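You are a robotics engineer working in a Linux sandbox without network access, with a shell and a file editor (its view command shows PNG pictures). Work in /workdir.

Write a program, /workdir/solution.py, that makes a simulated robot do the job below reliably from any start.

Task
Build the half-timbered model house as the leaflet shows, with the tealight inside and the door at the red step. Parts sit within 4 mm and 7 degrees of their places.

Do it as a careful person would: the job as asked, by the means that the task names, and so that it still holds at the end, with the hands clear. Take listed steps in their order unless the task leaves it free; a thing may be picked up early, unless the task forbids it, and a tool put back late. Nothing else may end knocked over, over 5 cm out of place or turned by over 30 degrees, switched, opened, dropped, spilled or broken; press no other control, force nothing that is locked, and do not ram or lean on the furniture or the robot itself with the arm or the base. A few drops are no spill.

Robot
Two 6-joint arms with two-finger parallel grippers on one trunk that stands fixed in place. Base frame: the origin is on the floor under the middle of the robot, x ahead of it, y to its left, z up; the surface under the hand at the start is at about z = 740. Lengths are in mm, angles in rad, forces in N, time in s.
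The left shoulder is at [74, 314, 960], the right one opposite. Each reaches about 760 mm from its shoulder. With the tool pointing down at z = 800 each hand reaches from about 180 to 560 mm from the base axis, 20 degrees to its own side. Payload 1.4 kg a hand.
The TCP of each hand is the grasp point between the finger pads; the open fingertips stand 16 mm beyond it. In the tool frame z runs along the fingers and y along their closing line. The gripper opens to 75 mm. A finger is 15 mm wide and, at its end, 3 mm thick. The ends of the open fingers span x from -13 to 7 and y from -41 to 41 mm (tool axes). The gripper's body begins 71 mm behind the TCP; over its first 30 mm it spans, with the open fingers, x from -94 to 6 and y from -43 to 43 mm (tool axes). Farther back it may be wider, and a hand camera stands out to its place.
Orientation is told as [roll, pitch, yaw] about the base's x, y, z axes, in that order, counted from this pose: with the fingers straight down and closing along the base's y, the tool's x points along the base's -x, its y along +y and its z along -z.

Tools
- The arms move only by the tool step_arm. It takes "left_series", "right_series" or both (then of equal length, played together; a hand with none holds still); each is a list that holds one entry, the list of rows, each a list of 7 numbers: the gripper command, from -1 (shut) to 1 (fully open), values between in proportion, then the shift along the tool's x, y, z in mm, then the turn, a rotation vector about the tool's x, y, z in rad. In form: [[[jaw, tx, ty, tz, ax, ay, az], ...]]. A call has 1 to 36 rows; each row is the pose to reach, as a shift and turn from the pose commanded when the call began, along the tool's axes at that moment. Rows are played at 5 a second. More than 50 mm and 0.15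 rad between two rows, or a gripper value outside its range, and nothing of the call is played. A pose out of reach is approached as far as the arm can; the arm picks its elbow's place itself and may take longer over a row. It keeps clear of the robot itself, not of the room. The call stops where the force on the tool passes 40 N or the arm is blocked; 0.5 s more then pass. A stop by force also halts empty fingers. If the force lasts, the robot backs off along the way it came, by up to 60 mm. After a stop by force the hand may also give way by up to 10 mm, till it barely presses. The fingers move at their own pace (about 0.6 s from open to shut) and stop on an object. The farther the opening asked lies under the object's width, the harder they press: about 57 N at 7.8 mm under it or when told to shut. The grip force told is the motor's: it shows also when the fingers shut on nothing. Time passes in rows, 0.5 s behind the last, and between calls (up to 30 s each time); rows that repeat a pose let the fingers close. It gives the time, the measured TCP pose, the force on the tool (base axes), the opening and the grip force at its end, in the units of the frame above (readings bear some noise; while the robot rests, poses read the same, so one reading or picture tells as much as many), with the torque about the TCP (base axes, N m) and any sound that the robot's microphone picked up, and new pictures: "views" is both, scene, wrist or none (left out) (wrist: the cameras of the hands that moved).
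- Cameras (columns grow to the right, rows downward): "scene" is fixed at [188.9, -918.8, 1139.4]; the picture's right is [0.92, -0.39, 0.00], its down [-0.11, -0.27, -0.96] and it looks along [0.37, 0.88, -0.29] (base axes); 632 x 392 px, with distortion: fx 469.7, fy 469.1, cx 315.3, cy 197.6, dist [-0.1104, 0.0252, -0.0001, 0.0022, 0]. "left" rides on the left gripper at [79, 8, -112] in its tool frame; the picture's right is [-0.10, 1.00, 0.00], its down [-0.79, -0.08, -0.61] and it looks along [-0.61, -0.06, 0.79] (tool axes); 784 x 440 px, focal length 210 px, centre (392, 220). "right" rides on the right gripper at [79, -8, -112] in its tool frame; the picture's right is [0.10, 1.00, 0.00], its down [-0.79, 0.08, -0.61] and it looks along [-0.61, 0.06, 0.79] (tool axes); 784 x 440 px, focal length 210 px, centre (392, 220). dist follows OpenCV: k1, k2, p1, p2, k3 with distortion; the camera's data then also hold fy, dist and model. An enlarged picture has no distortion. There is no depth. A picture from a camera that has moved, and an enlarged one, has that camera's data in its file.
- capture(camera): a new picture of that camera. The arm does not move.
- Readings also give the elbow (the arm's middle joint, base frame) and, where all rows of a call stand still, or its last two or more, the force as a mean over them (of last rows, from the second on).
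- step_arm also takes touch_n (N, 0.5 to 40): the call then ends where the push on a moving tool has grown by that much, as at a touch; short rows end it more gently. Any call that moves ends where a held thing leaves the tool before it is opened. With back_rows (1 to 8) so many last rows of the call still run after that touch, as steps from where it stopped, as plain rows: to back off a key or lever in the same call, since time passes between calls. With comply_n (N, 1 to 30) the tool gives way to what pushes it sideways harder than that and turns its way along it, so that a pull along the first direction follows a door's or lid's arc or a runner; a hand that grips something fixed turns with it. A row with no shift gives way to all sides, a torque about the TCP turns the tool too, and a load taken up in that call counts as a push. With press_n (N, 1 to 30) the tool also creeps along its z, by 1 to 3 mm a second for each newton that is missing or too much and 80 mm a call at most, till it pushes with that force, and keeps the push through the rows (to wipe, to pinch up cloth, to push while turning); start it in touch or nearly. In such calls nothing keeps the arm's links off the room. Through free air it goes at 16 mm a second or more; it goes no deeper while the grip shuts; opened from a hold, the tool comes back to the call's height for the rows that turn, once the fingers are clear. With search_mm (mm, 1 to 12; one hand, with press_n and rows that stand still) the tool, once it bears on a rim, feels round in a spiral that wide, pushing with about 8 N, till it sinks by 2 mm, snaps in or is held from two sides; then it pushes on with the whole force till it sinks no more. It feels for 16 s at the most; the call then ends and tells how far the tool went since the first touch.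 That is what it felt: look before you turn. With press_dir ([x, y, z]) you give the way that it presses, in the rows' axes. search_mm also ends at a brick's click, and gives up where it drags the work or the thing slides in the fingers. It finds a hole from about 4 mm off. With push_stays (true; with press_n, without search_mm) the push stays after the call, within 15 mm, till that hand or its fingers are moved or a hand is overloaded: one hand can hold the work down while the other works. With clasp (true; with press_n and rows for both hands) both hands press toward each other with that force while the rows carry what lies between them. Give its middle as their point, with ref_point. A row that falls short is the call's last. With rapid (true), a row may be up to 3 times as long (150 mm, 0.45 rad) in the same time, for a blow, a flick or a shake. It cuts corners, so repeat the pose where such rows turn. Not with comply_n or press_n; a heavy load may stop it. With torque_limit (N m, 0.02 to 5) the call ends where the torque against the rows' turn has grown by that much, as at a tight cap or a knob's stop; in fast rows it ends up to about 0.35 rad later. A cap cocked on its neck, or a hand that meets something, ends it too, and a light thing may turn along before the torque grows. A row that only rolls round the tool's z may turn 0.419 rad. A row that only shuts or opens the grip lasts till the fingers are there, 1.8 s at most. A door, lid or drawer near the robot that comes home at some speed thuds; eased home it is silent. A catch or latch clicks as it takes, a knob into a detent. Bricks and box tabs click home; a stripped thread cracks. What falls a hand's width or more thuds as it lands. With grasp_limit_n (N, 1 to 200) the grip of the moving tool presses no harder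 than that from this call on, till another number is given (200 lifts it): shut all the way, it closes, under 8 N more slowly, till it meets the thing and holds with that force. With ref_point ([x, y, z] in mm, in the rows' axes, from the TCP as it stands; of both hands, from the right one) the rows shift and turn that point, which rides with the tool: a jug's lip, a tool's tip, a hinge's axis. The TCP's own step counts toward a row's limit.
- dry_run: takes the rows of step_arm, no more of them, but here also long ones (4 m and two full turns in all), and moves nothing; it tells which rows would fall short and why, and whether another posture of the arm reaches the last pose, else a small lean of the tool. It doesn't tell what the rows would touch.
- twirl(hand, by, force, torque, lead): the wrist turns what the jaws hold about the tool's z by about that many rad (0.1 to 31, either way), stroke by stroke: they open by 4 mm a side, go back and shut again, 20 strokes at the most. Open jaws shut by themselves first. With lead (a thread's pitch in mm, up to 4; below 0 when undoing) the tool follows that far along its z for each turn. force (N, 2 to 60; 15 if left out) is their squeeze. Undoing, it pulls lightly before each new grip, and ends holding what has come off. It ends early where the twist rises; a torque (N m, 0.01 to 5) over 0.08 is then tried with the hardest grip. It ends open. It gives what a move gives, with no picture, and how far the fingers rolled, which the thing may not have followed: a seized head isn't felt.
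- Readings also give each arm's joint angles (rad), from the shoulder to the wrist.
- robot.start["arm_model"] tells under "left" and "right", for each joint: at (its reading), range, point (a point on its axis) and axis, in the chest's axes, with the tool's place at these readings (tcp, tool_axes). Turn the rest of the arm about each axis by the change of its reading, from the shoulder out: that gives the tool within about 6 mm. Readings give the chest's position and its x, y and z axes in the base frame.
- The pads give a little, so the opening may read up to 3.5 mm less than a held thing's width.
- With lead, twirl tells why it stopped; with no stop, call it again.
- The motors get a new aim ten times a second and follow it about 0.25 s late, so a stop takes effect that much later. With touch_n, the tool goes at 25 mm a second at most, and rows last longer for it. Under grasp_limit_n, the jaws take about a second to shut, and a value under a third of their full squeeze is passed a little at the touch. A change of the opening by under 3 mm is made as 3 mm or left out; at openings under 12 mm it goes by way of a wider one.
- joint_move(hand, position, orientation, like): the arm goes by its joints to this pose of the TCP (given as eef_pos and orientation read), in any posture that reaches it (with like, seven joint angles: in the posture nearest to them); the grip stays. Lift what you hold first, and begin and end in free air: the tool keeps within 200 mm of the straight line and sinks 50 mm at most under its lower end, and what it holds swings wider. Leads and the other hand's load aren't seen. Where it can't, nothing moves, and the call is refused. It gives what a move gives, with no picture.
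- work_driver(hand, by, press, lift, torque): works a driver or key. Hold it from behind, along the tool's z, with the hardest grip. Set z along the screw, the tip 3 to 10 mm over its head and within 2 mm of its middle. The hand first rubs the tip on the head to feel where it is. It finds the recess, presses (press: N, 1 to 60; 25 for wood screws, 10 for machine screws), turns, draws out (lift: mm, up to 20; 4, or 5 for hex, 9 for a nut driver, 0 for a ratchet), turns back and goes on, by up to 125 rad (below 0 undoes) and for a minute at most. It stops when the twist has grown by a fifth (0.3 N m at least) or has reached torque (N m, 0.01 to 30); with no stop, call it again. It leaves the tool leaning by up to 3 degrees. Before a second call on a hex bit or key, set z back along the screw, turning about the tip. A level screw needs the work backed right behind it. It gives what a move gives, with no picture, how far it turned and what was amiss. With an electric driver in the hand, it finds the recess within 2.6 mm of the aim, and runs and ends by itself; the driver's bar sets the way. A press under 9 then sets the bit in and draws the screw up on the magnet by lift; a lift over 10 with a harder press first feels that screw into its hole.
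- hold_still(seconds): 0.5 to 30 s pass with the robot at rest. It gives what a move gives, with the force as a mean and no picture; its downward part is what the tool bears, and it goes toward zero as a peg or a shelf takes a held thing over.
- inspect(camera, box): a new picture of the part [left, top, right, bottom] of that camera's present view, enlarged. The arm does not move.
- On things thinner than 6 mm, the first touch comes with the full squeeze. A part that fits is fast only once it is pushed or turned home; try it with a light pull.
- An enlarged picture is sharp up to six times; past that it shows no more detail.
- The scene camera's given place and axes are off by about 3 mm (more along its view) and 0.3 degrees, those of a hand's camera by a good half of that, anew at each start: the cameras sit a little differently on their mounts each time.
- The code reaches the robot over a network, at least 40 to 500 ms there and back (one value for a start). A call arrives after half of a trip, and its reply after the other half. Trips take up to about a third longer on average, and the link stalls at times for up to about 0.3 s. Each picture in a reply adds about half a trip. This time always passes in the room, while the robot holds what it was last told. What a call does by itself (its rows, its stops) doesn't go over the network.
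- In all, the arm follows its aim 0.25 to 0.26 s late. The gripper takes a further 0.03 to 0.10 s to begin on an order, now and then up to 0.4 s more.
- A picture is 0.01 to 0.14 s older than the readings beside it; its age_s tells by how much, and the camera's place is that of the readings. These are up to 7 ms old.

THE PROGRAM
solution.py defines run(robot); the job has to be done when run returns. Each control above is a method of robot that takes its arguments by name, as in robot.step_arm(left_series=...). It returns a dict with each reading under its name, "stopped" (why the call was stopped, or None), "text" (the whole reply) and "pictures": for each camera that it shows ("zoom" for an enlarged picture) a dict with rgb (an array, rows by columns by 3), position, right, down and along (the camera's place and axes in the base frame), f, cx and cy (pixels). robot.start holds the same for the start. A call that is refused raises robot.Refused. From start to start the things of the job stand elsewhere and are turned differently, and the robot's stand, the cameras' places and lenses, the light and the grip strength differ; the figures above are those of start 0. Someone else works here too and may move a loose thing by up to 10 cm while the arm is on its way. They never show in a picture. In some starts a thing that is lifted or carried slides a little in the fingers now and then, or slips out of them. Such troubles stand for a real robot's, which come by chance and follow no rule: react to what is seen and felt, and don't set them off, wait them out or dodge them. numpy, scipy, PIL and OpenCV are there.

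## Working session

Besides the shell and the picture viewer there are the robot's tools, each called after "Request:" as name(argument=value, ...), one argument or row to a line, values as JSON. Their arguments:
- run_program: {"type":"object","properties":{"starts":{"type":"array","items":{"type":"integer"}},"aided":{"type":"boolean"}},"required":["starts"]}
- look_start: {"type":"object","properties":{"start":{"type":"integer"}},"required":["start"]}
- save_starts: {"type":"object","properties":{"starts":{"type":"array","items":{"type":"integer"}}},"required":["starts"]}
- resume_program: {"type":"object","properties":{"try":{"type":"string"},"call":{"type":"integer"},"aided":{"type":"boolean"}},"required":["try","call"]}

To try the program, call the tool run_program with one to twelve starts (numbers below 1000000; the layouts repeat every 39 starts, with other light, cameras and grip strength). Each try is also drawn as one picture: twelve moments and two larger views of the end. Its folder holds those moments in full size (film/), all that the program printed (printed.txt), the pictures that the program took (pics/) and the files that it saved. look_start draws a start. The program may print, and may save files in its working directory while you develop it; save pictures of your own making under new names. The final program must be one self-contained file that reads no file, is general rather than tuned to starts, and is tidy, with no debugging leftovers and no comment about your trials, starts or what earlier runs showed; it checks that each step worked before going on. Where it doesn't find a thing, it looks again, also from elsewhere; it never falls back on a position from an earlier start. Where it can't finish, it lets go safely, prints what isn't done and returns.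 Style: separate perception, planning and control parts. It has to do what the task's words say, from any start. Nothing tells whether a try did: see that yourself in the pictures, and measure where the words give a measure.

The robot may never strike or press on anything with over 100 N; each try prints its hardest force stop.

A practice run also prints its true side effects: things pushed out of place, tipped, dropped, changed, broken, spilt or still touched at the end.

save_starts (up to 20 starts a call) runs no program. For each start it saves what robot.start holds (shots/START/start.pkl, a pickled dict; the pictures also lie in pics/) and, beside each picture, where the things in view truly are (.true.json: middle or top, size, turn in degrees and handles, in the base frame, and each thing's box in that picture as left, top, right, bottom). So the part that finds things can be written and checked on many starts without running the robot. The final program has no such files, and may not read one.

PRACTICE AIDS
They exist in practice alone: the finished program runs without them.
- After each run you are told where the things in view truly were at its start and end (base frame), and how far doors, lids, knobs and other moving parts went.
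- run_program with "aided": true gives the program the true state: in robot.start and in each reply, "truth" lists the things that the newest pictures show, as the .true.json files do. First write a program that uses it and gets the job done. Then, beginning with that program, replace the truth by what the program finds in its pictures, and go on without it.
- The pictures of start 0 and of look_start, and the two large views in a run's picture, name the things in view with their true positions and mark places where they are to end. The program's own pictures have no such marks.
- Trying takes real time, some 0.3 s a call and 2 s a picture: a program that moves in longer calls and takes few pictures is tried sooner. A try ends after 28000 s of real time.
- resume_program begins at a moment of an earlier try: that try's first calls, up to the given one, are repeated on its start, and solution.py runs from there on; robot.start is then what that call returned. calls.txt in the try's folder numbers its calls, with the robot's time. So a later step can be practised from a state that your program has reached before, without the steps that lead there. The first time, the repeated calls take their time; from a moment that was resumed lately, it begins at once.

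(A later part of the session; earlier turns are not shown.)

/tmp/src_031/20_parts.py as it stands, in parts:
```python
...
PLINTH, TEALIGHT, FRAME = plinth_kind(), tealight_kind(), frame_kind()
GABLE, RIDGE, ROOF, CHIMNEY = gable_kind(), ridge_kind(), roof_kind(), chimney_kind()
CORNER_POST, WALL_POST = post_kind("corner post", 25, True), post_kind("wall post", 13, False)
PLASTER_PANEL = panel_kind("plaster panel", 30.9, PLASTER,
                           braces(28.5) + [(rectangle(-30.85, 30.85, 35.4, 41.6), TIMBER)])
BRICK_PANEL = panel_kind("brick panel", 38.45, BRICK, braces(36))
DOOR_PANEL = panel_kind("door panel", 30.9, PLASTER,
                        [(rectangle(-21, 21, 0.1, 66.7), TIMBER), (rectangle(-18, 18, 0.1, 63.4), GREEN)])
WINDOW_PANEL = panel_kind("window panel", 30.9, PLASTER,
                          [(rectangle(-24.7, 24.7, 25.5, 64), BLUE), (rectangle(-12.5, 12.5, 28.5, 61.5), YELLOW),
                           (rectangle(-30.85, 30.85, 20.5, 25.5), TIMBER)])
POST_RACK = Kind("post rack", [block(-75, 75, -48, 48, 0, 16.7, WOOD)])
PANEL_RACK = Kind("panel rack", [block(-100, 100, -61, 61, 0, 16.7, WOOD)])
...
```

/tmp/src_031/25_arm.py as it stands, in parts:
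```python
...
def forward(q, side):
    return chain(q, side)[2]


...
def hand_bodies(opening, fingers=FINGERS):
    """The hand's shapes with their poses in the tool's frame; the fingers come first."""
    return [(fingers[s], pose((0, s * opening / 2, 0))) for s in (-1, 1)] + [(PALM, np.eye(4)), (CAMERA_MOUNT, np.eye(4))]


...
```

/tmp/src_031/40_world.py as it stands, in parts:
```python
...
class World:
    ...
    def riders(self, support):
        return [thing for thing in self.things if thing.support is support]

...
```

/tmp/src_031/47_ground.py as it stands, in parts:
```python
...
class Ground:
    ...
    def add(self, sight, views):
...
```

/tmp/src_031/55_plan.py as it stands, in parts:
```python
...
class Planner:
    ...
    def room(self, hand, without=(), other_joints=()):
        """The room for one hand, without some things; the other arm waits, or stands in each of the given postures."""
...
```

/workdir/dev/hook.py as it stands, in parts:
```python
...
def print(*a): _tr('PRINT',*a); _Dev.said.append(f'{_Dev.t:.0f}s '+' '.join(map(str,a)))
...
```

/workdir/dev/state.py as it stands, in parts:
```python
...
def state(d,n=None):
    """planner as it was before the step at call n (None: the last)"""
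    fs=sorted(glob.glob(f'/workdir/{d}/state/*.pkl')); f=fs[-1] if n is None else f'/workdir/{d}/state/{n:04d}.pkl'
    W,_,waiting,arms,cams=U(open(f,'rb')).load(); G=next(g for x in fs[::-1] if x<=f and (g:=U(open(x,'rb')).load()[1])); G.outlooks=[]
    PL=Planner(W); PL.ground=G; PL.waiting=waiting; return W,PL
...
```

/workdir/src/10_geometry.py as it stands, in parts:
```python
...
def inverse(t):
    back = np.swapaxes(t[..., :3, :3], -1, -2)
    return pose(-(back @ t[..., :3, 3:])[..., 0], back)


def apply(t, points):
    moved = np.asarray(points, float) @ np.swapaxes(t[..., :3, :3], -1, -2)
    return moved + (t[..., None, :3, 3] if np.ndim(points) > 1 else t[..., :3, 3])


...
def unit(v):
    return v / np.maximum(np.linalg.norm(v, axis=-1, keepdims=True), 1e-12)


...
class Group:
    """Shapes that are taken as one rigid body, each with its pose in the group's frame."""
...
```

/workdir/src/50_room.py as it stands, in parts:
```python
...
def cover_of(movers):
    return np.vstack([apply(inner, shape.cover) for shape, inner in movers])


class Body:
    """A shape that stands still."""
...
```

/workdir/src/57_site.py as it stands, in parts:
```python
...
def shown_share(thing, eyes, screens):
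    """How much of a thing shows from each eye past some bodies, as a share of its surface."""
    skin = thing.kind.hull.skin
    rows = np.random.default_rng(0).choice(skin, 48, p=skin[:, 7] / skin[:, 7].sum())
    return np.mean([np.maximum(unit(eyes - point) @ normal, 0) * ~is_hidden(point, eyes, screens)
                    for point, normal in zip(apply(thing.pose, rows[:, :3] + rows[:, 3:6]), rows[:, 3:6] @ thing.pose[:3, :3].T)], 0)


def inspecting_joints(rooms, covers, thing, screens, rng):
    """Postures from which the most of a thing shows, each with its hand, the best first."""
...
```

```bash
cd /workdir && cat dev/snap.py | head -40; cat build.sh; ls runs | tail -30; cat dev/mock.py | head -150
```

```text
exec(open('/workdir/dev/plan.py').read().split("def lean")[0])
def snap(run,n):
    n=min((int(f[-8:-4]) for f in glob.glob(f'/workdir/runs/{run}/snap/*.pkl')),key=lambda k:abs(k-n-.1))
    W,name,d,truth=U(open(f'/workdir/runs/{run}/snap/{n:04d}.pkl','rb')).load()
    d['rgb']=cv2.imdecode(d['rgb'],1); h=[h for h in W.hands if h.name==name][0]
    return W,h,View(Picture(d),h),truth
def wire(im,v,W,things=None,col=(0,255,255),sc=1):
    S=Sight(W); cam=v.hand.camera
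    for t in things or W.things:
        e=Edges(v.picture,Group([(t.kind.shape,np.eye(4))]),inverse(cam.pose)@t.pose,S.bodies(cam,[t])+[(TABLE_TOP,inverse(cam.pose))],900)
        for p in e.pixels: cv2.circle(im,tuple(int(a) for a in np.rint(((p+.5)*sc-.5)*8)),4,col,-1,cv2.LINE_AA,3)
    return im
if __name__=='__main__':
    ims=[]; run=sys.argv[1]
    for a in sys.argv[2:]:
        raw=a.endswith('r'); n=int(a.rstrip('r')); W,h,v,tr=snap(run,n); im=show(v.picture)
        if not raw: wire(im,v,W)
        cv2.putText(im,f'{n}',(5,20),0,.7,(255,255,255),2); ims.append(im)
    tile(ims,2)
#!/bin/bash
# ./build.sh [extra dev files...]  -> solution.py
cd /workdir; : > solution.py; first=1
for f in src/*.py "$@"; do [ $first = 1 ] || printf '\n\n' >> solution.py; first=0; cat $f >> solution.py; done
python3 -m py_compile solution.py
027_start218
028_start195
028_start196
028_start197
028_start201
029_start205
029_start207
029_start208
029_start214
029_start217
029_start220
029_start222
029_start223
029_start224
029_start225
029_start229
029_start231
030_start207
031_start234
031_start235
031_start236
031_start237
031_start238
031_start239
031_start240
031_start241
031_start242
031_start243
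031_start244
031_start245
"""kinematic stand-in for the robot: python3 dev/mock.py LAYOUT [event=callno ...]"""
import os; os.environ['OPENBLAS_NUM_THREADS']='1'
exec(open('/workdir/dev/plan.py').read().split("def lean")[0])
class Mock:
    class Refused(Exception): pass
    def __init__(s,n,events={}):
        W,G=world(n); s.rng=np.random.default_rng(n); s.t=0; s.events=events; s.grabs=0
        s.things=W.things; s.plinth=W.things[0]
        for t in s.things:
            if t.support is None: t.place=flat_pose(*t.pose[:2,3],TABLE_Z+t.kind.stand,yaw_of(t.pose))
        s.h={h.name:h for h in W.hands}; s.mount={}; s.cmd={}; s.held={}
        for h in W.hands:
            h.errors[-6:]=0; s.mount[h.name]=h.camera.place@twist_pose(s.rng.normal(size=6)*[1,1,1,.002,.002,.002]); h.read_joints=np.array([-.5,.1,1.6,1.4,1.57,-.5]); h.update(); s.cmd[h.name]=forward(h.read_joints,h.side); h.opening=75.
        s.start=s.reply(); s.start['pictures']={n:s.render(n,[0,0,784,440]) for n in s.h}
    def reply(s,stopped=None):
        r=dict(stopped=stopped,text='',time_s=s.t)
        for n,h in s.h.items():
            T=forward(h.read_joints,h.side); r[n+'_eef_pos']=T[:3,3].tolist(); r[n+'_orientation']=Rotation.from_matrix(T[:3,:3]@FINGERS_DOWN).as_euler('xyz').tolist(); r[n+'_width']=round(h.opening,1); r[n+'_force']=[0,0,0]; r[n+'_joint angles']=[0]*7
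        return r
    def render(s,n,box):
        h=s.h[n]; z=784/(box[2]-box[0]); f=210*z; c=(np.array([392,220])-box[:2])*z; cam=h.camera.pose; back=inverse(cam); K=2
        im=np.full((440*K,784*K,3),140,np.uint8); D=np.zeros((440*K,784*K),np.float32)
        bodies=[(t.kind.shape,t.pose) for t in s.things]+[(sh,o.pose@p) for o in s.h.values() for sh,p in hand_bodies(o.opening) if sh is not CAMERA_MOUNT or o is not h]+[(TOP,np.eye(4))]
        for sh,p in bodies:
            T=back@p
            for so in sh.solids:
                P=apply(T,so.corners)
                for face,pl in zip(so.faces,so.planes):
                    nrm=T[:3,:3]@pl[:3]; d=nrm@P[face[0]]
                    if d>=0: continue
                    Q=P[face]
                    if Q[:,2].max()<5: continue
                    if Q[:,2].min()<5:
                        R=[]
                        for a,b in zip(Q,np.roll(Q,-1,0)):
                            if a[2]>=5: R.append(a)
                            if (a[2]>=5)!=(b[2]>=5): R.append(a+(b-a)*(5-a[2])/(b[2]-a[2]))
                        Q=np.array(R)
                    u=(f*Q[:,:2]/Q[:,2:]+c)*K-.5; lo=np.maximum(np.floor(u.min(0)),0).astype(int); hi=np.minimum(np.ceil(u.max(0))+1,(784*K,440*K)).astype(int)
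                    if (hi<=lo).any(): continue
                    X=np.arange(lo[0],hi[0],dtype=np.float32)[None]; Y=np.arange(lo[1],hi[1],dtype=np.float32)[:,None]
                    e=np.roll(u,-1,0)-u; sg=np.sign((u[:,0]*e[:,1]-u[:,1]*e[:,0]).sum()); m=True
                    for a,b in zip(u.astype(np.float32),(e*sg).astype(np.float32)): m=m&(b[0]*(Y-a[1])>=b[1]*(X-a[0]))
                    w=np.float32(nrm/d); inv=(w[0]*((X+.5)/K-np.float32(c[0]))/f+w[2])+w[1]*((Y+.5)/K-np.float32(c[1]))/f
                    Dv=D[lo[1]:hi[1],lo[0]:hi[0]]; m&=inv>Dv; Dv[m]=inv[m]
                    im[lo[1]:hi[1],lo[0]:hi[0]][m]=np.array(list(COLOURS.values())[so.colour])*(.78+.25*(p[:3,:3]@pl[:3])@[.4,.25,.88])
        told=forward(h.read_joints,h.side)@s.mount[n]
        return dict(rgb=cv2.resize(im,(784,440),interpolation=cv2.INTER_AREA),f=f,cx=c[0],cy=c[1],position=told[:3,3],right=told[:3,0],down=told[:3,1],along=told[:3,2])
    def inspect(s,camera,box): s.t+=.4; return dict(pictures=dict(zoom=s.render(camera,np.array(box,float))),text='',stopped=None)
    def hold_still(s,seconds): s.t+=seconds; return s.reply()
    def joint_move(s,hand,position,orientation,like=None):
        s.cmd[hand]=pose(position,Rotation.from_euler('xyz',orientation).as_matrix()@FINGERS_DOWN); s.t+=1; return s.reply()
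    def seats(s,t):
        out=[(s.plinth,pl@tu) for st in LEAFLET for k,pl in st if k is t.kind for tu in k.turns]
        return out+[(r,pl@pose(rotation=rot_z(a*np.pi/2))) for r in s.things for k,pl in RACKED.get(r.kind,()) if k.depth==t.kind.depth for a in range(4)]
    def let_go(s,n,rest=None):
        t=s.held.pop(n); T=t.pose
        for sup,pl in s.seats(t) if rest is None else ():
            d,a=gap(T,sup.pose@pl)
            if d<9 and a<20*DEG: t.support,t.place=sup,pl; return
        t.support,t.place=None,T if rest is None and T[2,2]<.9 else flat_pose(*T[:2,3],0,yaw_of(T))@(pose((0,0,TABLE_Z+t.kind.stand)) if rest is None else rest)
    def step_arm(s,**k):
        n='left' if 'left_series' in k else 'right'; h=s.h[n]; rows=np.array(k[n+'_series'][0]); assert len(rows)<=36; last=c0=s.cmd[n]
        for r in rows:
            T=c0@twist_pose(r[1:]); d,a=gap(last,T); assert d<=50 and a<=.15 and abs(r[0])<=1,(d,a,r); last=T
        s.cmd[n]=T; h.read_joints=joints_for(T,h.side)+s.rng.normal(size=6)*.0007; h.read_joints-=push_lead(h.read_joints,h.side,UP*(.3+(s.held[n].kind.weight if n in s.held else 0))); h.update(); s.t+=.8+.2*len(rows); want=(rows[-1,0]+1)*37.5
        if n in s.held:
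            t=s.held[n]; s.moves+=1
            if want>h.opening: s.let_go(n); h.opening=want
            else:
                ev=s.events.get(f'g{s.grabs}m{s.moves}')
                if ev=='slide': t.place=pose((0,0,PAD))@twist_pose(np.array([2,0,3,0,.12,0]))@pose((0,0,-PAD))@t.place
                if ev=='drop':
                    R=[t.kind.lying(r,TABLE_Z) for r in t.kind.falls] or [None]
                    s.let_go(n,R[s.rng.integers(len(R))]); t.place=next(p for k in range(999) if clearance([(t.kind.hull,np.eye(4))],(p:=shifted(t.place,np.r_[s.rng.normal(size=2)*k*2,0]))[None],[Body(o.kind.hull,o.pose) for o in s.things if o is not t])>8 and 230<p[0,3]<650); h.opening=0; return s.reply('the held thing left the tool')
                low=max([-(inverse(sup.pose@pl)@t.pose)[2,3] for sup,pl in s.seats(t) if gap(t.pose,sup.pose@pl)[0]<40 and gap(t.pose,sup.pose@pl)[1]<.4]+[TABLE_Z-corners_of(t)[:,2].min()])
                if low>0:
                    nr=t.pose[:3,2] if t.pose[2,2]>.5 else UP; Jn=tool_jacobian(h.joints,h.side).T@np.r_[nr,np.cross(t.pose[:3,3]-h.pose[:3,3],nr)]; h.read_joints=h.read_joints+Jn/STIFFNESS*low/(Jn@(Jn/STIFFNESS)); h.update()
        elif want<1 and h.opening>1:
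            h.opening=0; best=None
            for t in s.things:
                T=inverse(h.pose)@t.pose
                if np.linalg.norm(T[:3,3])>130: continue
                for pt,ang,w,_ in list(t.kind.holds)+[(np.array(p)@np.round(t.kind.falls[0])@tu[:3,:3],np.array([np.cos(a),np.sin(a),0])@np.round(t.kind.falls[0])@tu[:3,:3],w,c) for p,a,w,c in t.kind.fallen_holds for tu in t.kind.turns]:
                    d=apply(T,pt)-(0,0,PAD); ax=np.array([0,1.,0]) if ang is None else T[:3,:3]@(ang if np.ndim(ang) else [np.cos(ang),np.sin(ang),0])
                    c=np.linalg.norm(d)+8*(1-abs(ax[1]))
                    if c<12 and (best is None or c<best[0]): best=c,t,T,d,ax*np.sign(ax[1]),w
            if best:
                c,t,T,d,ax,w=best; s.held={k:v for k,v in s.held.items() if v is not t}; cr=np.cross(ax,[0,1,0]); t.support=h; t.place=shifted(turned_about(T,d+(0,0,PAD),rot_exp(unit(cr)*np.arcsin(np.linalg.norm(cr)))),(0,-d[1],0)); s.held[n]=t; h.opening=w-1.5; s.grabs+=1; s.moves=0
                ev=s.events.get(f'g{s.grabs}')
                if ev: o=s.things[int(ev)]; o.place=shifted(turned_about(o.place,o.place[:3,3],rot_z(.3)),(-30,45,0))
        else: h.opening=want
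        return s.reply()
TOP=Shape([block(150,990,-620,730,700,740,TABLE)])
if __name__=='__main__':
    exec(open('/workdir/dev/hook.py').read()); _Dev.snap='snap' in sys.argv
    for a in sys.argv[2:]:
        if a.endswith('.py'): exec(open('/workdir/dev/'+a).read())
    n=int(sys.argv[1]); os.makedirs(f'/workdir/mock/{n}',exist_ok=True); os.chdir(f'/workdir/mock/{n}')
    m=Mock(n,dict(a.split('=') for a in sys.argv[2:] if '=' in a))
    _wrap(Builder,'shove',before=lambda b,s:setattr(m,'shoving',s))
    def _pushed(*a):
        t=min((t for t in m.things if t.kind is m.shoving.thing.kind),key=lambda t:gap(t.pose,m.shoving.thing.pose)[0]); P=m.shoving.thing.pose; t.place=P@twist_pose(pose_twist(m.shoving.path[-1])*(1+.1*m.rng.normal(size=6)))@inverse(P)@t.place; t.place=flat_pose(*t.place[:2,3],TABLE_Z+t.kind.stand,yaw_of(t.place))
    _wrap(Arm,'push',after=_pushed)
    run(m)
    _bi.print('truly on plinth:',sum(t.support is m.plinth for t in m.things))
```

```bash
cd /workdir && sed -n 1,30p dev/plan.py && cat > /tmp/t1.py <<'E'
import os; os.environ['OPENBLAS_NUM_THREADS']='1'
exec(open('/workdir/dev/state.py').read())
import time
for k in (PLINTH,PANEL_RACK,POST_RACK,FRAME,ROOF,GABLE,RIDGE,CHIMNEY,TEALIGHT,CORNER_POST,WALL_POST,PLASTER_PANEL,BRICK_PANEL,WINDOW_PANEL,DOOR_PANEL):
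    print(k.name,Group([(k.shape,np.eye(4))]).beam,np.ptp(k.shape.corners,axis=0).round())
for d in ('runs/029_start207','runs/029_start214'):
    fs=sorted(glob.glob(f'/workdir/{d}/state/*.pkl')); print(d,len(fs))
    seen=set()
    for f in fs:
        W,PL=state(d,int(f[-8:-4]))
        for t in W.things:
            key=(t.kind.name,tuple(np.round(t.seat.place[:3,3]))) if t.built else None
            if key and key not in seen:
                seen.add(key); goal=t.seat
                screens=[Body(e.kind.hull,e.pose) for e in W.riders(W.things[0])+[W.things[0]] if e is not t]
                t0=time.process_time()
                opts=inspecting_joints([PL.room(h) for h in W.hands],[cover_of(hand_bodies(h.opening)) for h in W.hands],t,screens,np.random.default_rng(0))
                out=[]
                for h,q in opts:
                    eye=(forward(q,h.side)@h.camera.place)[:3,3]; v=apply(inverse(t.pose),eye)-t.kind.shape.middle
                    out.append(f'{h.name} share {shown_share(t,eye[None],screens)[0]:.2f} d {np.linalg.norm(v):.0f} dir {unit(v).round(2)}')
                print(f'{t.kind.name:14s} {time.process_time()-t0:.1f}s',' | '.join(out))
E
python3 /tmp/t1.py 2>&1 | tail -70
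```

```text
exec(open('/workdir/dev/surv.py').read().split("if __name__")[0])
KINDS={k.name:k for k in globals().values() if isinstance(k,Kind)}
class P(pickle.Pickler):
    def persistent_id(s,o): return o.name if isinstance(o,Kind) else '#'+o.__name__ if isinstance(o,type) and o.__module__==Kind.__module__ else None
class U(pickle.Unpickler):
    def persistent_load(s,n): return globals()[n[1:]] if n[0]=='#' else KINDS[n]
def world(s):
    f=f'/workdir/cache/w{s}.pkl'
    if not os.path.exists(f):
        W,V=load(s); S,out=survey(W,V); G=Ground(S,V); G.outlooks=None; P(open(f,'wb')).dump((W,G))
    W,G=U(open(f,"rb")).load()
    for t in W.things: t.__dict__.pop("built",0); t.seat=None; t.futile=set(); t.haunts=[]; t.fumbles=0
    return W,G
def lean(T): return np.arccos(-T[2,2])/DEG
def dry(s,verbose=True):
    W,G=world(s); PL=Planner(W); PL.ground=G; plinth=W.things[0]; t0=time.time()
    for h in W.hands: PL.waiting[h]=np.array([-.8,0,1.4,1.4,1.57,0])
    f=lambda p:'(%d,%d,%d)'%(p[0,3],p[1,3],yaw_of(p)/DEG); p0=plinth.pose; rng=np.random.default_rng(s); acts=''
    def shove(sh):
        tw=pose_twist(sh.path[-1]); sh.thing.place=sh.thing.pose@twist_pose(tw*np.r_[1+rng.normal(size=2)*.1,0,0,0,1+rng.normal()*.15])
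        if verbose: print('  shove',sh.thing.kind.name,sh.hand.name,f(sh.thing.pose),'lean %.0f'%lean(sh.tools[0]))
    for _ in range(14):
        mv,site=plan_site(PL,plinth)
        if verbose: print('site',f(site),f'{time.time()-t0:.1f}')
        if mv is None: break
        if isinstance(mv,Shove): shove(mv); acts+=mv.hand.name[0]
        else: mv.thing.place=mv.setting.goal.place; acts+='['+mv.thing.kind.name[:2]+']'
    txt=f'{s}: {f(p0)}->{f(plinth.pose)} {acts} {time.time()-t0:.0f}s |'
    for h in W.hands:
        q=waiting_joints(PL.room(h),plinth.pose,rng); PL.waiting[h]=q; W.take_readings(h,q,75)
plinth False [209. 149.  27.]
panel rack False [200. 122.  17.]
post rack False [150.  96.  17.]
timber frame False [170. 110.  15.]
roof half False [200.  86.  40.]
gable False [ 20. 160.  74.]
ridge beam True [200.  14.  38.]
chimney False [27. 27. 38.]
tealight False [38. 38. 32.]
corner post False [ 20.  20. 114.]
wall post False [ 20.  20. 102.]
plaster panel False [62.  6. 77.]
brick panel False [77.  6. 77.]
window panel False [62.  6. 77.]
door panel False [62.  6. 77.]
runs/029_start207 31
tealight       0.2s left share 0.33 d 314 dir [-0.7   0.11  0.7 ] | right share 0.29 d 289 dir [-0.66 -0.43  0.62]
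corner post    0.2s right share 0.31 d 272 dir [0.61 0.61 0.5 ] | left share 0.29 d 274 dir [-0.54  0.6   0.59]
corner post    0.3s right share 0.32 d 313 dir [0.55 0.7  0.45] | left share 0.31 d 268 dir [0.63 0.6  0.49]
corner post    0.3s left share 0.30 d 306 dir [0.45 0.7  0.55] | right share 0.28 d 289 dir [-0.43  0.65  0.62]
corner post    0.3s left share 0.32 d 283 dir [0.53 0.72 0.45] | right share 0.30 d 284 dir [-0.42  0.72  0.55]
wall post      0.5s right share 0.30 d 272 dir [0.61 0.61 0.5 ] | left share 0.30 d 295 dir [-0.61  0.57  0.55]
wall post      0.6s left share 0.30 d 253 dir [-0.72  0.49  0.5 ] | right share 0.29 d 272 dir [0.61 0.61 0.51]
plaster panel  0.6s left share 0.46 d 279 dir [0.03 0.85 0.52] | right share 0.44 d 286 dir [-0.08  0.8   0.59]
plaster panel  0.7s right share 0.41 d 270 dir [0.4  0.75 0.52] | left share 0.34 d 238 dir [-0.3   0.63  0.72]
brick panel    0.7s right share 0.47 d 295 dir [-0.13  0.9   0.41] | left share 0.36 d 309 dir [0.15 0.68 0.72]
brick panel    0.7s left share 0.44 d 292 dir [-0.02  0.85  0.53] | right share 0.34 d 249 dir [-0.41  0.61  0.68]
window panel   0.7s left share 0.39 d 255 dir [-0.23  0.69  0.68] | right share 0.38 d 251 dir [0.16 0.68 0.71]
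door panel     0.7s right share 0.44 d 286 dir [-0.08  0.8   0.59] | left share 0.43 d 277 dir [0.03 0.8  0.6 ]
timber frame   0.8s left share 0.30 d 304 dir [-0.66  0.21  0.72] | right share 0.27 d 302 dir [-0.43 -0.48  0.77]
gable          0.7s left share 0.35 d 292 dir [-0.85 -0.02  0.53] | right share 0.33 d 283 dir [0.78 0.02 0.62]
gable          0.9s left share 0.35 d 292 dir [0.85 0.02 0.52] | right share 0.33 d 290 dir [-0.78 -0.05  0.62]
runs/029_start214 26
tealight       0.2s left share 0.33 d 293 dir [-0.75  0.03  0.66] | right share 0.31 d 289 dir [-0.74 -0.26  0.62]
corner post    0.2s left share 0.31 d 253 dir [-0.57  0.65  0.5 ] | right share 0.31 d 270 dir [0.63 0.59 0.5 ]
corner post    0.2s left share 0.31 d 307 dir [-0.52  0.69  0.51] | right share 0.30 d 280 dir [-0.57  0.6   0.57]
corner post    0.3s right share 0.31 d 320 dir [0.51 0.7  0.51] | left share 0.30 d 268 dir [0.57 0.6  0.56]
corner post    0.3s right share 0.33 d 280 dir [-0.65  0.65  0.39] | left share 0.32 d 254 dir [0.58 0.71 0.41]
wall post      0.5s left share 0.30 d 307 dir [-0.52  0.69  0.51] | right share 0.29 d 263 dir [-0.64  0.54  0.54]
wall post      0.6s right share 0.30 d 320 dir [0.51 0.7  0.51] | left share 0.26 d 285 dir [0.76 0.35 0.55]
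plaster panel  0.6s left share 0.46 d 253 dir [0.   0.87 0.49] | right share 0.38 d 243 dir [-0.29  0.71  0.64]
plaster panel  0.6s left share 0.46 d 253 dir [0.01 0.87 0.49] | right share 0.37 d 225 dir [-0.4   0.69  0.6 ]
brick panel    0.6s left share 0.38 d 249 dir [0.06 0.72 0.69] | right share 0.32 d 251 dir [-0.08  0.6   0.8 ]
brick panel    0.6s left share 0.33 d 243 dir [-0.68  0.66  0.33] | right share 0.28 d 301 dir [ 0.04 -0.87  0.49]
window panel   0.8s left share 0.43 d 280 dir [0.04 0.81 0.59] | right share 0.40 d 289 dir [-0.26  0.74  0.62]
door panel     0.8s left share 0.43 d 272 dir [-0.01  0.79  0.61] | right share 0.35 d 289 dir [-0.25  0.75  0.62]
timber frame   0.7s right share 0.29 d 252 dir [-0.49  0.25  0.84] | left share 0.27 d 287 dir [-0.41 -0.48  0.77]
gable          0.6s right share 0.35 d 292 dir [-0.85 -0.16  0.51] | left share 0.33 d 280 dir [-0.79  0.18  0.59]
gable          0.8s left share 0.35 d 283 dir [ 0.85 -0.23  0.47] | right share 0.34 d 271 dir [ 0.8  -0.09  0.6 ]
ridge beam     0.7s right share 0.39 d 271 dir [0.05 0.88 0.47] | left share 0.28 d 273 dir [-0.08 -0.83  0.56]
roof half      0.8s left share 0.42 d 293 dir [-0.03 -0.07  1.  ] | right share 0.36 d 263 dir [0.61 0.21 0.76]
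roof half      0.8s right share 0.42 d 305 dir [ 0.1  -0.04  0.99] | left share 0.36 d 285 dir [-0.55  0.3   0.78]
chimney        0.9s right share 0.33 d 255 dir [-0.71  0.42  0.56] | left share 0.31 d 277 dir [-0.53  0.61  0.59]
```

```bash
cd /workdir && for d in runs/029_* runs/027_*; do echo -n "$d $(ls $d/snap 2>/dev/null | wc -l); "; done; echo; cat src/45_sight.py | sed -n 1,135p; grep -n "GOOD_FIT\b.*=\|SURE_FIT.*=" src/*.py | head -3
```

```text
runs/029_start205 287; runs/029_start207 274; runs/029_start208 218; runs/029_start214 220; runs/029_start217 119; runs/029_start220 236; runs/029_start222 236; runs/029_start223 223; runs/029_start224 244; runs/029_start225 216; runs/029_start229 231; runs/029_start231 230; runs/027_start195 222; runs/027_start196 222; runs/027_start197 266; runs/027_start201 238; runs/027_start202 211; runs/027_start204 228; runs/027_start206 244; runs/027_start209 228; runs/027_start211 270; runs/027_start212 214; runs/027_start216 197; runs/027_start218 268; 
# ======================================================================
# Perception: keeping the world up to date from the hands' cameras
# ======================================================================

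WORK_AREA = np.array([[110.0, -700.0], [950.0, 800.0]])
NO_FIT, POOR_FIT, GOOD_FIT, SURE_FIT, PLAIN_FIT = 0.33, 0.4, 0.5, 0.62, 0.72
GOOD_MATCH, SURE_MOVE = 0.3, 55.0
LEAST_DOUBT = spread([0.4] * 3, [0.3 * DEG] * 3)


def in_work_area(points):
    return ((points[:, :2] > WORK_AREA[0]) & (points[:, :2] < WORK_AREA[1])).all(-1)


def settled(kind, place, floors, eye):
    """The pose in which a thing rests on a height map, about where an eye sees it at another pose."""
    for _ in range(2):
        middle, points = apply(place, kind.shape.middle), apply(place, kind.hull.probes)
        levers = np.c_[np.ones(len(points)), points[:, 1] - middle[1], middle[0] - points[:, 0]]
        lows = points[:, 2] - look_up(floors, points)
        rise, *tilt = linprog([1, 0, 0], -levers, lows, bounds=[(None, None), (-0.4, 0.4), (-0.4, 0.4)]).x
        place = shifted(turned_about(place, middle, rot_exp([*tilt, 0])), rise * (eye - middle) / (eye - middle)[2])
    return place


class View:
    """A picture from a hand's camera, with the readings that belong to it."""

    def __init__(self, picture, hand):
        self.picture, self.hand = picture, hand
        self.readings = hand.read_joints, hand.opening
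        if hand.tint is None:
            hand.tint = table_tint(self.picture)

    def colours(self):
        return ColourView(self.picture, self.hand.tint)


class Sight:
    def __init__(self, world):
        self.world = world

    @contextlib.contextmanager
    def through(self, view):
        """Puts the hand where it was for this view, and gives its camera."""
        now = view.hand.read_joints, view.hand.opening
        self.world.take_readings(view.hand, *view.readings)
        yield view.hand.camera
        self.world.take_readings(view.hand, *now)

    def bodies(self, camera, without=()):
        """The robot and the known things, posed in a camera's frame."""
        back = inverse(camera.pose)
        out = [(thing.kind.shape, back @ thing.pose) for thing in self.world.things if thing not in without]
        for hand in self.world.hands:
            out += [(shape, back @ hand.pose @ place) for shape, place in hand_bodies(hand.opening, FINGER_SHADES)
                    if shape is not CAMERA_MOUNT or camera is not hand.camera]
            out += [(LINK_BALL, back @ pose(centre)) for centre in link_balls(chain(hand.joints, hand.side)[0])[:-2]]
        return out + [(STAND, back)]

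    def fit(self, view, thing, covariance=None, alone=False, guess=None):
        """Fits a thing to a view, alone or with all that stands on it."""
        camera, riders = view.hand.camera, [] if alone else self.world.riders(thing)
        if covariance is None:
            covariance = 1.5 * self.world.doubt(thing, camera) + LEAST_DOUBT
        others = self.bodies(camera, [thing] + riders) + [(TABLE_TOP, inverse(camera.pose))]
        return fit_edges(view.picture, group_of(thing, riders), inverse(camera.pose) @ (thing.pose if guess is None else guess),
                         covariance, others)

    def wide_fit(self, view, thing, leeway, alone, hints):
        """The best fit within some leeway, or near one of some hinted places on the thing's support."""
        doubt = self.world.doubt(thing, view.hand.camera) + LEAST_DOUBT
        guesses = [thing.pose @ inverse(thing.place) @ hint for hint in hints]
        if thing.kind is RIDGE:  # only its small ends tell where it lies along its length
            guesses += [thing.pose @ pose((step * np.sqrt(leeway[0, 0]), 0, 0)) for step in range(-3, 4)]
        fits = [self.fit(view, thing, doubt + leeway, alone)] + [self.fit(view, thing, doubt + leeway / 4, alone, each) for each in guesses]
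        return max(fits, key=lambda fit: fit.quality * (fit.count >= 0.5 * fits[0].count))

    def glance(self, view, thing):
        """How a view shows a thing where it is believed to be."""
        with self.through(view):
            return self.fit(view, thing)

    def belies(self, view, thing, moved):
        """Whether a view shows a thing well where it is believed to be, and far worse at another pose."""
        with self.through(view):
            here, place = self.fit(view, thing), thing.place
            thing.place = place @ inverse(thing.pose) @ moved
            there, thing.place = self.fit(view, thing), place
        return here.count >= 90 and here.quality > max(PLAIN_FIT, there.quality + 0.2)

    def follow(self, view, thing, leeway=None, least=GOOD_FIT, margin=0.07, alone=False, witnesses=(), hints=()):
        """Measures a thing near where it is believed to be, or within some leeway unless other views belie that.

        Tells whether it is there; None if too little of it shows.
        """
        with self.through(view) as camera:
            fit = self.fit(view, thing, alone=alone)
            fewest = 90 if least >= SURE_FIT else 30
            if fit.count < fewest:
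                return None
            if leeway is not None:
                wide = self.wide_fit(view, thing, leeway, alone, hints)
                if (wide.count >= fewest and wide.quality > max(fit.quality + margin, least)
                        and not any(self.belies(other, thing, camera.pose @ wide.place) for other in witnesses)):
                    self.world.loosen(thing, leeway)
                    fit = wide
                elif fit.quality > SURE_FIT and self.world.odds_of_move(thing, camera, fit, leeway) > SURE_MOVE:
                    self.world.loosen(thing, leeway)
            if fit.quality >= least:
                self.world.absorb_fit(thing, camera, fit)
                return True
        return bool(self.world.riders(thing) and not alone and self.follow(view, thing, leeway, SURE_FIT, margin, True))

    def is_gone(self, views, thing):
        """Whether much of a thing should show in the views, and doesn't."""
        fits = []
        for view in views:
            fits.append(self.glance(view, thing))
            if fits[-1].count >= 90 and fits[-1].quality > NO_FIT:
                return False
        return max(fit.count for fit in fits) >= 150

    def is_doubtful(self, views, thing):
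        """Whether one of the views should show a thing, and shows it poorly."""
        return any(fit.count >= 90 and fit.quality < GOOD_FIT for fit in (self.glance(view, thing) for view in views))

    def candidates(self, view, thing, templates, allowed, boards):
        with self.through(view) as camera:
            known = self.bodies(camera, [thing] + self.world.riders(thing) + boards)
            plain, house = ([(each.kind.shape, inverse(camera.pose) @ each.pose) for each in boards if each.built is built]
                            for built in (False, True))
            view.colours.aim(camera.pose, *(silhouette(view.picture, bodies, 2) for bodies in (known, plain, house)))
            return [(score, place, view, camera.pose[:3, 3]) for template in templates
src/45_sight.py:6:NO_FIT, POOR_FIT, GOOD_FIT, SURE_FIT, PLAIN_FIT = 0.33, 0.4, 0.5, 0.62, 0.72
src/45_sight.py:93:    def follow(self, view, thing, leeway=None, least=GOOD_FIT, margin=0.07, alone=False, witnesses=(), hints=()):
src/68_lookout.py:204:    def shows_at(self, views, thing, goal, least=GOOD_FIT, hints=()):
```

```bash
cd /workdir && cat dev/hook.py; cat src/70_skills.py
```

```text
# ---------------- development only: logging ----------------
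import pickle as _pickle, time as _time, traceback as _tb, os as _os, builtins as _bi
class _P(_pickle.Pickler):
    def persistent_id(s,o): return o.name if isinstance(o,Kind) else '#'+o.__name__ if isinstance(o,type) and o.__module__==Kind.__module__ else None
class _Dev: t=0.0; n=0; pics=0; calls=[]; builder=None; out=None; snap=True; truth=None; said=[]
def _tr(*a):
    _Dev.out.write(f'{_Dev.t:6.1f} c{_Dev.n:<4d}'+' '.join(str(x) for x in a)+'\n'); _Dev.out.flush()
def print(*a): _tr('PRINT',*a); _Dev.said.append(f'{_Dev.t:.0f}s '+' '.join(map(str,a)))
def _v(x,d=1): return '['+' '.join(f'{a:.{d}f}' for a in x)+']'
def _tw(T): t=pose_twist(T); return _v(t[:3])+_v(t[3:]/DEG)
def _f(p): return '(%.0f,%.0f,%.0f y%.0f)'%(*p[:3,3],yaw_of(p)/DEG)
class _Proxy:
    def __init__(s,r): s._r=r; s.start=r.start; s.Refused=r.Refused
    def __getattr__(s,name):
        def call(**k):
            try: r=getattr(s._r,name)(**k)
            except s.Refused as e: _tr('REFUSED',name,e); raise
            _Dev.n+=1; _Dev.t=r.get('time_s',_Dev.t)
            if r.get('truth'): _Dev.truth=r['truth']
            if r.get('stopped'): _tr('STOPPED',r['stopped'])
            snd=[l for l in r.get('text','').split('\n') if 'sound' in l.lower() or 'heard' in l.lower()]
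            if snd: _tr('SOUND',snd)
            if name=='inspect': _Dev.last=r['pictures']['zoom']
            _Dev.calls.append(dict(n=_Dev.n,name=name,args=k,reply={a:b for a,b in r.items() if a!='pictures'}))
            return r
        return call
def _wrap(cls,name,before=None,after=None):
    f=getattr(cls,name)
    def g(*a,**k):
        if before: before(*a,**k)
        r=f(*a,**k)
        if after: after(r,*a,**k)
        return r
    setattr(cls,name,g)
def _snap(v,c,box):
    _Dev.pics+=1
    if _Dev.snap:
        _os.makedirs('snap',exist_ok=True); d=dict(_Dev.last); d['rgb']=cv2.imencode('.png',d['rgb'],[cv2.IMWRITE_PNG_COMPRESSION,1])[1]
        with open(f'snap/{_Dev.n:04d}.pkl','wb') as f: _P(f).dump((c.world,c.hand.name,d,_Dev.truth))
    _tr('  view',c.hand.name,f'zoom {v.picture.f/210:.1f}')
_wrap(Camera,'view',after=_snap)
_wrap(Arm,'send',after=lambda r,a,*x,**k:_Dev.calls[-1].update(side=a.hand.name,command=joints_for(a.command,a.hand.side),read=a.hand.read_joints,true=a.hand.joints,sag=a.support))
def _fit(fit,s,v,t,cov=None,alone=False,guess=None):
    if _Dev.job.planner.ground is not None:
        _tr(f'    fit {t.kind.name} q{fit.quality:.2f} n{fit.count}',_tw(inverse(t.pose)@v.hand.camera.pose@fit.place),'' if cov is None else 'wide','alone'*alone)
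_wrap(Sight,'fit',after=_fit)
_wrap(World,'odds_of_move',after=lambda r,w,t,*a:r>30 and _tr(f'    ODDS {t.kind.name} {r:.0f}'))
_wrap(Arm,'settle',after=lambda r,a,tool,point=(0,0,0),*x,**k:_tr('  settle miss',_v(apply(a.hand.pose,point)-apply(tool,point)),_v(rot_log(a.hand.pose[:3,:3]@tool[:3,:3].T)/DEG),'sag',_v(a.support)))
def _pressed(r,a,tools,force,point=(0,0,0)):
    rep=_Dev.calls[-1]['reply']; _Dev.calls[-1]['press']=force
    if not _Dev.job.crew.held(a.hand): _tr('  push',_v(force[-1]),'miss',_v(apply(a.hand.pose,point)-apply(tools[-1],point)),_v(rot_log(a.hand.pose[:3,:3]@tools[-1][:3,:3].T)/DEG,0),'F',rep[a.hand.name+'_force'])
_wrap(Arm,'press',after=_pressed)
_wrap(Insertion,'lower',after=lambda r,i,h,f=0:_tr('  press',len(h),f'to {h[-1]:.1f} f{f}',_tw(i.offset),'aim',_v(i.aside[:2]),_v(i.trim[:2]),'w',i.arm.hand.opening))
_wrap(Arm,'set_jaw',after=lambda r,a,o,**k:_tr('  jaw',f'{o:.0f} ->',a.hand.opening,'grip',_Dev.calls[-1]['reply'].get(a.hand.name+'_grasp_force')))
_wrap(Arm,'glide',after=lambda r,a,*t,**k:_tr('  glide miss',_v(a.hand.pose[:3,3]-t[-1][:3,3]),'w',a.hand.opening))
_wrap(Arm,'travel',after=lambda r,a,c,*x,**k:_tr('  travel',a.hand.name,len(c),_v(a.hand.pose[:3,3],0),'w',a.hand.opening))
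_wrap(Room,'route',after=lambda r,*a:r[1]>0 and _tr('  ROUTE DIP %.0f'%r[1]))
_wrap(Job,'__init__',after=lambda r,b,robot:setattr(_Dev,'job',b))
def _dump(name):
    j=_Dev.job; g=j.planner.ground; o,g.outlooks=g.outlooks,[]
    with open(name,'wb') as f: _P(f).dump((j.world,g))
    g.outlooks=o
def _surveyed(r,b):
    _tr('SURVEY',*[t.kind.name[:6]+_f(t.pose) for t in b.world.things if t.support is None]); _dump('world.pkl')
_wrap(Lookout,'survey',after=_surveyed)
_wrap(Lookout,'search',before=lambda l,t,*a:_tr('SEARCH',t.kind.name,_f(t.pose)),after=lambda r,l,t,*a:_tr('FOUND',t.kind.name,_f(t.pose),'up',_v(t.pose[2,:3])))
def _sh(b,s): _Dev.meant=s.thing.pose@s.path[-1]; _tr('SHOVE',s.thing.kind.name,s.hand.name,_f(s.thing.pose),'->',_f(_Dev.meant),f'lean {np.arccos(-s.tools[0][2,2])/DEG:.0f}')
_wrap(Builder,'shove',before=_sh,after=lambda r,b,s:_tr('SHOVED',_f(s.thing.pose),'off',_v((s.thing.pose-_Dev.meant)[:2,3],0),'%.0f'%(yaw_of(inverse(_Dev.meant)@s.thing.pose)/DEG)))
_wrap(Builder,'take',before=lambda b,t,k:_tr('TAKE',t.kind.name,k.hand.name,_f(t.pose),f'cost {k.cost:.1f} lean {np.arccos(-(t.pose@k.station)[2,2])/DEG:.0f} slack {gap(k.grip,k.station)[1]/DEG:.0f}','grip',_v(apply(k.grip,(0,0,PAD))),f'cpu {_time.process_time():.0f}'))
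_wrap(Builder,'pass_on',before=lambda b,t,k:_tr('TAKE OVER',t.kind.name,k.hand.name,_f(k.held_out),f'cost {k.cost:.1f}','grip',_v(apply(k.grip,(0,0,PAD)))))
_wrap(Builder,'set_down',before=lambda b,t,s:_tr('SET',t.kind.name,_f(s.goal.pose),f'cost {s.cost:.1f} lean {np.arccos(-(s.goal.pose@inverse(t.place))[2,2])/DEG:.0f}','' if s.goal.final else 'REST'),after=lambda r,b,t,s:_tr('DONE',t.kind.name,_tw(inverse(s.goal.pose)@t.pose)))
_wrap(Lookout,'sight_work',after=lambda r,b,h,t,g,*a:_tr('  work',_tw(inverse(b.world.seat_pose(t.kind,g))@t.pose),'seat',_v((inverse(g.pose)@b.world.seat_pose(t.kind,g))[:2,3]),'sd',_v(np.sqrt(np.diag(b.world.doubt(t,g.support)))*[1,1,1,57,57,57],2)))
def _state(j,*a):
    """the state before each move, for resume_program"""
    _os.makedirs('state',exist_ok=True); g=j.planner.ground; o,g.outlooks=g.outlooks,[]
    arms={h.name:{k:v for k,v in vars(a).items() if k not in('robot','world','hand')} for h,a in j.crew.arms.items()}
    cams={h.name:(c.mount,c.full.f,c.full.centre,c.full.size) for h,c in j.crew.cameras.items()}
    with open(f'state/{_Dev.n:04d}.pkl','wb') as f: _P(f).dump((j.world,g if _Dev.ground_saved!=len(o) else None,j.planner.waiting,arms,cams))
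    _Dev.ground_saved=len(o); g.outlooks=o
_Dev.ground_saved=False
_wrap(Job,'attempt',before=_state)
_run=run
def run(robot):
    _Dev.out=open('trace.txt','w')
    try: _run(_Proxy(robot))
    except Exception: _tr(_tb.format_exc()); _Dev.said.append(_tb.format_exc()[-400:])
    finally:
        _pickle.dump(_Dev.calls,open('calls.pkl','wb'))
        _tr('END'); _bi.print(f'built {sum(t.built for t in _Dev.job.world.things)} t {_Dev.t:.0f} pics {_Dev.pics} cpu {_time.process_time():.0f}',' | '.join(_Dev.said).replace('Setback: the ','')[-330:])
# ======================================================================
# Control: shoving a thing, taking a part, and setting it into its place
# ======================================================================

GENTLE_GRIP, FULL_GRIP = 15, 200
DABS = 15
DAB_DEPTH = 3.8
MOST_TRIM = np.array([2.5, 2.5, 0.03])


class Insertion:
    """Lowers a held part into its seat, dabbing until it finds the way in."""

    def __init__(self, crew, hand, thing, goal):
        self.world, self.arm, self.thing, self.goal = crew.world, crew.arms[hand], thing, goal
        self.way_in = np.r_[ENTRY_SHIFTS.get(thing.kind, (0, 0)), 0.0] if goal.final else np.zeros(3)
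        self.aside, self.trim = self.way_in, np.zeros(3)  # in x, y and yaw: where it aims, and what the arm needs on top
        self.lag = 2.3  # so far the part stays over its command on the way down
        self.misses, self.jams, self.rng = 0, 0, crew.rng

    @property
    def offset(self):
        return inverse(self.world.seat_pose(self.thing.kind, self.goal)) @ self.thing.pose

    @property
    def height(self):
        return self.offset[2, 3]

    @property
    def foot(self):
        return apply(self.thing.place, (0, 0, self.thing.kind.hull.low[2]))

    def tool_at(self, height):
        x, y, yaw = self.aside + self.trim
        return self.world.seat_pose(self.thing.kind, self.goal) @ flat_pose(x, y, height, yaw) @ inverse(self.thing.place)

    def hover(self, height, **options):
        self.arm.settle(self.tool_at(height), self.foot, **options)

    def lower(self, heights, force=0.0):
        forces = np.outer(np.linspace(0, force, len(heights)), -self.goal.pose[:3, 2])
        self.arm.press([self.tool_at(height - self.lag) for height in heights], forces, self.foot)
        self.world.loosen(self.thing, between_pads(self.thing, 0.3, 0.4 * DEG))
        for touched in self.world.carriers(self.thing.kind):
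            self.world.loosen(touched, spread(0.15, 0.15, 0, 0.15 * DEG, 0.15 * DEG, 0.1 * DEG))
        self.world.loosen(self.goal.support, sliding(self.goal.support, 0.2, 0.1 * DEG))

    @property
    def leniency(self):
        """A shallow seat can't be told from its rim for sure, so each miss makes the bounds wider."""
        return min(0.3 * self.misses, 1.5) * (self.goal.depth < 5)

    def is_past(self, rim):
        return self.height < rim - 1.3 + self.leniency

    def is_astray(self):
        return abs(self.offset[0, 3]) > SIDE_PLAY.get(self.thing.kind, np.inf)

    def aim_anew(self):
        self.misses += 1
        self.trim *= self.misses % 5 > 0
        self.aside = self.way_in + self.rng.uniform(-1, 1, 3) * (1, 1, 0.008) * min(0.3 * (self.misses - 1), 1.6)

    def learn_from_miss(self, rim):
        """Makes up for how the arm strayed in a dab that met the rim, and aims a little elsewhere."""
        miss = np.r_[self.offset[:2, 3], yaw_of(self.offset)] - self.aside
        self.trim = np.clip(self.trim - 0.4 * np.clip(miss, -MOST_TRIM, MOST_TRIM), -MOST_TRIM, MOST_TRIM)
        self.lag = min(self.lag + 0.7 * max(self.height - rim - 0.8, 0), 5.5)
        self.aim_anew()

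    def dab(self, rim):
        """Comes down lightly on a rim; tells whether the part went past it."""
        top, bottom = np.clip(self.height, rim, rim + 2) + 3 + self.lag, max(rim - DAB_DEPTH, -1.0)
        self.lower(np.r_[top, top, top, np.linspace(top, bottom, 9)[1:], bottom, bottom])
        return self.is_past(rim)

    def sink(self):
        """Follows the guides down; tells whether the part is near enough home to be let go."""
        stride, force = 5.0, 0.0
        while self.height > 1.5 and force < 4 and not self.is_astray():
            before = self.height
            self.lower(np.linspace(before, max(before - stride, -1.0), 7)[1:], force)
            if self.height < before - min(0.3 * stride, 0.5 * before):
                stride = 16.0
            elif self.height > self.goal.depth - 3 and force >= 1.5 * self.jams:
                self.jams += 1
                break
            else:
                stride, force = 5.0, force + 1.5
        if self.height > min(0.35 * self.goal.depth + 0.6, 7) + self.leniency or self.is_astray():
            return False
        self.aside = self.aside - 1.2 * self.way_in
        self.lower(np.linspace(self.height, -1.0, 6), 0.7)
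        return True


class Builder:
    def __init__(self, crew, lookout):
        self.crew, self.lookout, self.world, self.arms = crew, lookout, crew.world, crew.arms
        self.gripped = 0.0  # the opening at which the fingers last met a part

    def check_place(self, hand, thing, must_show):
        before = thing.pose
        there = self.lookout.locate(hand, thing)
        if there is False or must_show and not there:
            raise Missing(base_of(thing))
        distance, angle = offset_between(thing.kind, thing.pose, before)
        if distance > 14 or angle > 10 * DEG:
            raise Trouble(f"the {base_of(thing).kind.name} stands elsewhere now")

    def reach_for(self, hand, thing, station, approach):
        """Brings the tool to a pose that is given in a thing's frame."""
        arm, way = self.arms[hand], approach.corners[-1]
        if thing.support not in self.world.hands:
            self.crew.make_way_for(hand)
        self.crew.go_to(hand, joints_for(shifted(thing.pose @ station, way), hand.side), approach.opening)
        self.check_place(hand, thing, True)
        above = shifted(thing.pose @ station, way)
        with self.crew.way_out(hand, above):
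            arm.glide(above, shifted(thing.pose @ station, unit(way) * 6))
            self.check_place(hand, thing, False)
            arm.settle(thing.pose @ station, within=2.0, tries=2)

    def shove(self, shove):
        """Pushes a thing over the table with the shut fingers, and looks where it has got to."""
        hand, thing, arm = shove.hand, shove.thing, self.arms[shove.hand]
        self.reach_for(hand, thing, shifted(shove.tools[0], 5 * UP), shove.approach)
        first = thing.pose
        tools = first @ shove.tools
        with contextlib.suppress(Trouble):
            if shove.drags:
                arm.drag(tools, shove.tip)
            else:
                arm.push(tools, shove.tip, 0.6 * thing.kind.weight, min(0.6 * thing.kind.weight, 1.5))
        arm.relax()
        start, end, tip = (apply(tool, shove.tip) for tool in (tools[0], tools[-1], hand.pose))
        share = np.clip((tip - start) @ (end - start) / ((end - start) @ (end - start)), 0, 1.3)
        self.world.reset(thing, None, first @ blend(np.eye(4), shove.path[-1], share), sliding(thing, 4, 4 * DEG, 0.3))
        apart = shifted(hand.pose, 6 * UP if shove.drags else 3 * UP + SHOVE_GAP * unit((tools[-2] - tools[-1])[:3, 3]))
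        arm.glide(apart, shifted(apart, shove.retreat.corners[-1]))
        if not self.lookout.locate(hand, thing, (12, 14 * DEG)):
            self.lookout.search(thing)
        if gap(thing.pose, first)[0] < 0.2 * gap(shove.path[-1], np.eye(4))[0]:
            thing.futile.add((hand, shove.contact))

    def grip(self, thing, taking):
        """Shuts the fingers on a part."""
        hand, arm = taking.hand, self.arms[taking.hand]
        self.reach_for(hand, thing, taking.station, taking.approach)
        arm.set_jaw(0, grasp_limit_n=GENTLE_GRIP if thing.kind is TEALIGHT else FULL_GRIP)
        if not max(taking.width - 5.5, 1.0) < hand.opening < taking.width + 3:
            arm.set_jaw(taking.approach.opening)
            arm.glide(shifted(hand.pose, taking.approach.corners[-1]))
            self.world.loosen(base_of(thing), sliding(base_of(thing), 4, 4 * DEG))
            raise Missing(thing)
        if isinstance(thing.support, Thing):
            self.world.loosen(thing.support, sliding(thing.support, 1.0, 0.5 * DEG))
        self.world.hand_over(thing, hand)
        self.centre_in_hand(thing, taking)
        self.gripped = hand.opening

    def take(self, thing, taking):
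        """Grips a part and lifts it into free air."""
        hand = taking.hand
        thing.haunts, thing.fumbles = [Goal(thing.support, thing.place, guided_depth(thing))] * (thing.support is not None), 0
        self.grip(thing, taking)
        lift = [shifted(hand.pose, corner) for corner in taking.lift.corners]
        with self.crew.way_out(hand, lift[-1]):
            self.arms[hand].glide(*lift)
        self.check_grip(hand)

    def pass_on(self, thing, handing):
        """Holds a part out for the other hand, and lets go once that has it."""
        giver, arm = thing.support, self.arms[thing.support]
        self.crew.go_to(giver, joints_for(handing.held_out, giver.side))
        self.check_grip(giver)
        self.grip(thing, handing)
        arm.set_jaw(handing.retreat.opening)
        arm.glide(shifted(giver.pose, handing.retreat.corners[-1]))

    def centre_in_hand(self, thing, taking):
        """The closing fingers have centred the part and set it square between them."""
        slack = gap(taking.grip, taking.station)[1] > 1e-3
        if slack:
            thing.place = inverse(taking.grip) @ taking.station @ thing.place
        self.world.loosen(thing, between_pads(thing, 2.5 if slack else 0.7, (4 if slack else 1) * DEG, 5, 5 * DEG))
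        information = np.linalg.inv(between_pads(thing, 300, 3, 0.3, 0.5 * DEG))
        self.world.absorb(thing, taking.hand, inverse(taking.grip), information)

    def has_grip(self, hand):
        return max(self.gripped - 5.0, 1.0) < hand.opening < self.gripped + 5.0

    def check_grip(self, hand):
        if not self.has_grip(hand):
            raise Trouble(f"the {self.crew.held(hand).kind.name} has left the fingers")

    def set_down(self, thing, setting):
        """Carries a held part to its goal and lets it go there."""
        hand, goal, arm = setting.hand, setting.goal, self.arms[setting.hand]
        thing.haunts, thing.fumbles = [goal] * (goal.support is not None) + thing.haunts[-1:], thing.fumbles + 1
        self.crew.make_way_for(hand)
        self.crew.go_to(hand, joints_for(shifted(goal.pose @ inverse(thing.place), setting.entry.corners[-1]), hand.side))
        self.check_grip(hand)
        if goal.support is not None:
            self.crew.post_watcher(hand, thing, setting)
        self.lookout.sight_work(hand, thing, goal, False)
        if np.any(np.greater(gap(inverse(thing.place), setting.grip), (9, 7 * DEG))):
            raise Trouble(f"the {thing.kind.name} has shifted in the fingers")
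        with self.crew.way_out(hand, *(shifted(goal.pose @ inverse(thing.place), corner) for corner in setting.entry.corners)):
            if goal.support is None:
                self.lay_down(hand, goal.pose @ inverse(thing.place))
            else:
                self.insert(hand, thing, goal, setting.entry)
        arm.relax()
        arm.set_jaw(setting.retreat.opening)
        self.world.hand_over(thing, goal.support)
        arm.glide(shifted(hand.pose, setting.retreat.corners[-1]))
        if goal.support is None:
            level = rot_z(yaw_of(thing.pose @ inverse(goal.pose))) @ goal.pose[:3, :3]
            self.world.reset(thing, None, pose((*thing.pose[:2, 3], goal.pose[2, 3]), level), sliding(thing, 2, 2 * DEG, 0.3))
        else:
            self.lookout.confirm(hand, thing, goal)

    def lay_down(self, hand, tool):
        self.arms[hand].settle(shifted(tool, 2 * ENTRY_GAP * UP), tries=1)
        self.arms[hand].press(shifted(tool, np.outer(np.linspace(2, -3.3, 7), UP)), np.outer(np.linspace(0, 0.5, 7), -UP))

    def insert(self, hand, thing, goal, entry):
        insertion, rims = Insertion(self.crew, hand, thing, goal), [goal.depth]
        if goal.depth > 50 and np.hypot(*np.subtract(*entry.corners)[:2]) < 1:
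            rims = [*PEG_TOPS, goal.depth]
        elif goal.depth > 50:
            self.arms[hand].settle(shifted(insertion.tool_at(0), entry.corners[-1]), insertion.foot, 1.5)
        insertion.hover(rims[0] + 2 * ENTRY_GAP, tries=1)
        missed = None
        for _ in range(DABS + len(rims)):
            self.lookout.sight_work(hand, thing, goal, True)
            self.check_grip(hand)
            if missed is not None:
                insertion.learn_from_miss(missed)
            rim = next((each for each in rims if not insertion.is_past(each)), goal.depth)
            missed = None if insertion.dab(rim) else rim
            if missed is None and rim == goal.depth:
                if insertion.sink():
                    return
                insertion.aim_anew()
                if insertion.height < rim - 6:
                    self.arms[hand].glide(insertion.tool_at(rim + ENTRY_GAP))
        raise Trouble(f"the {thing.kind.name} doesn't go into its place")
```

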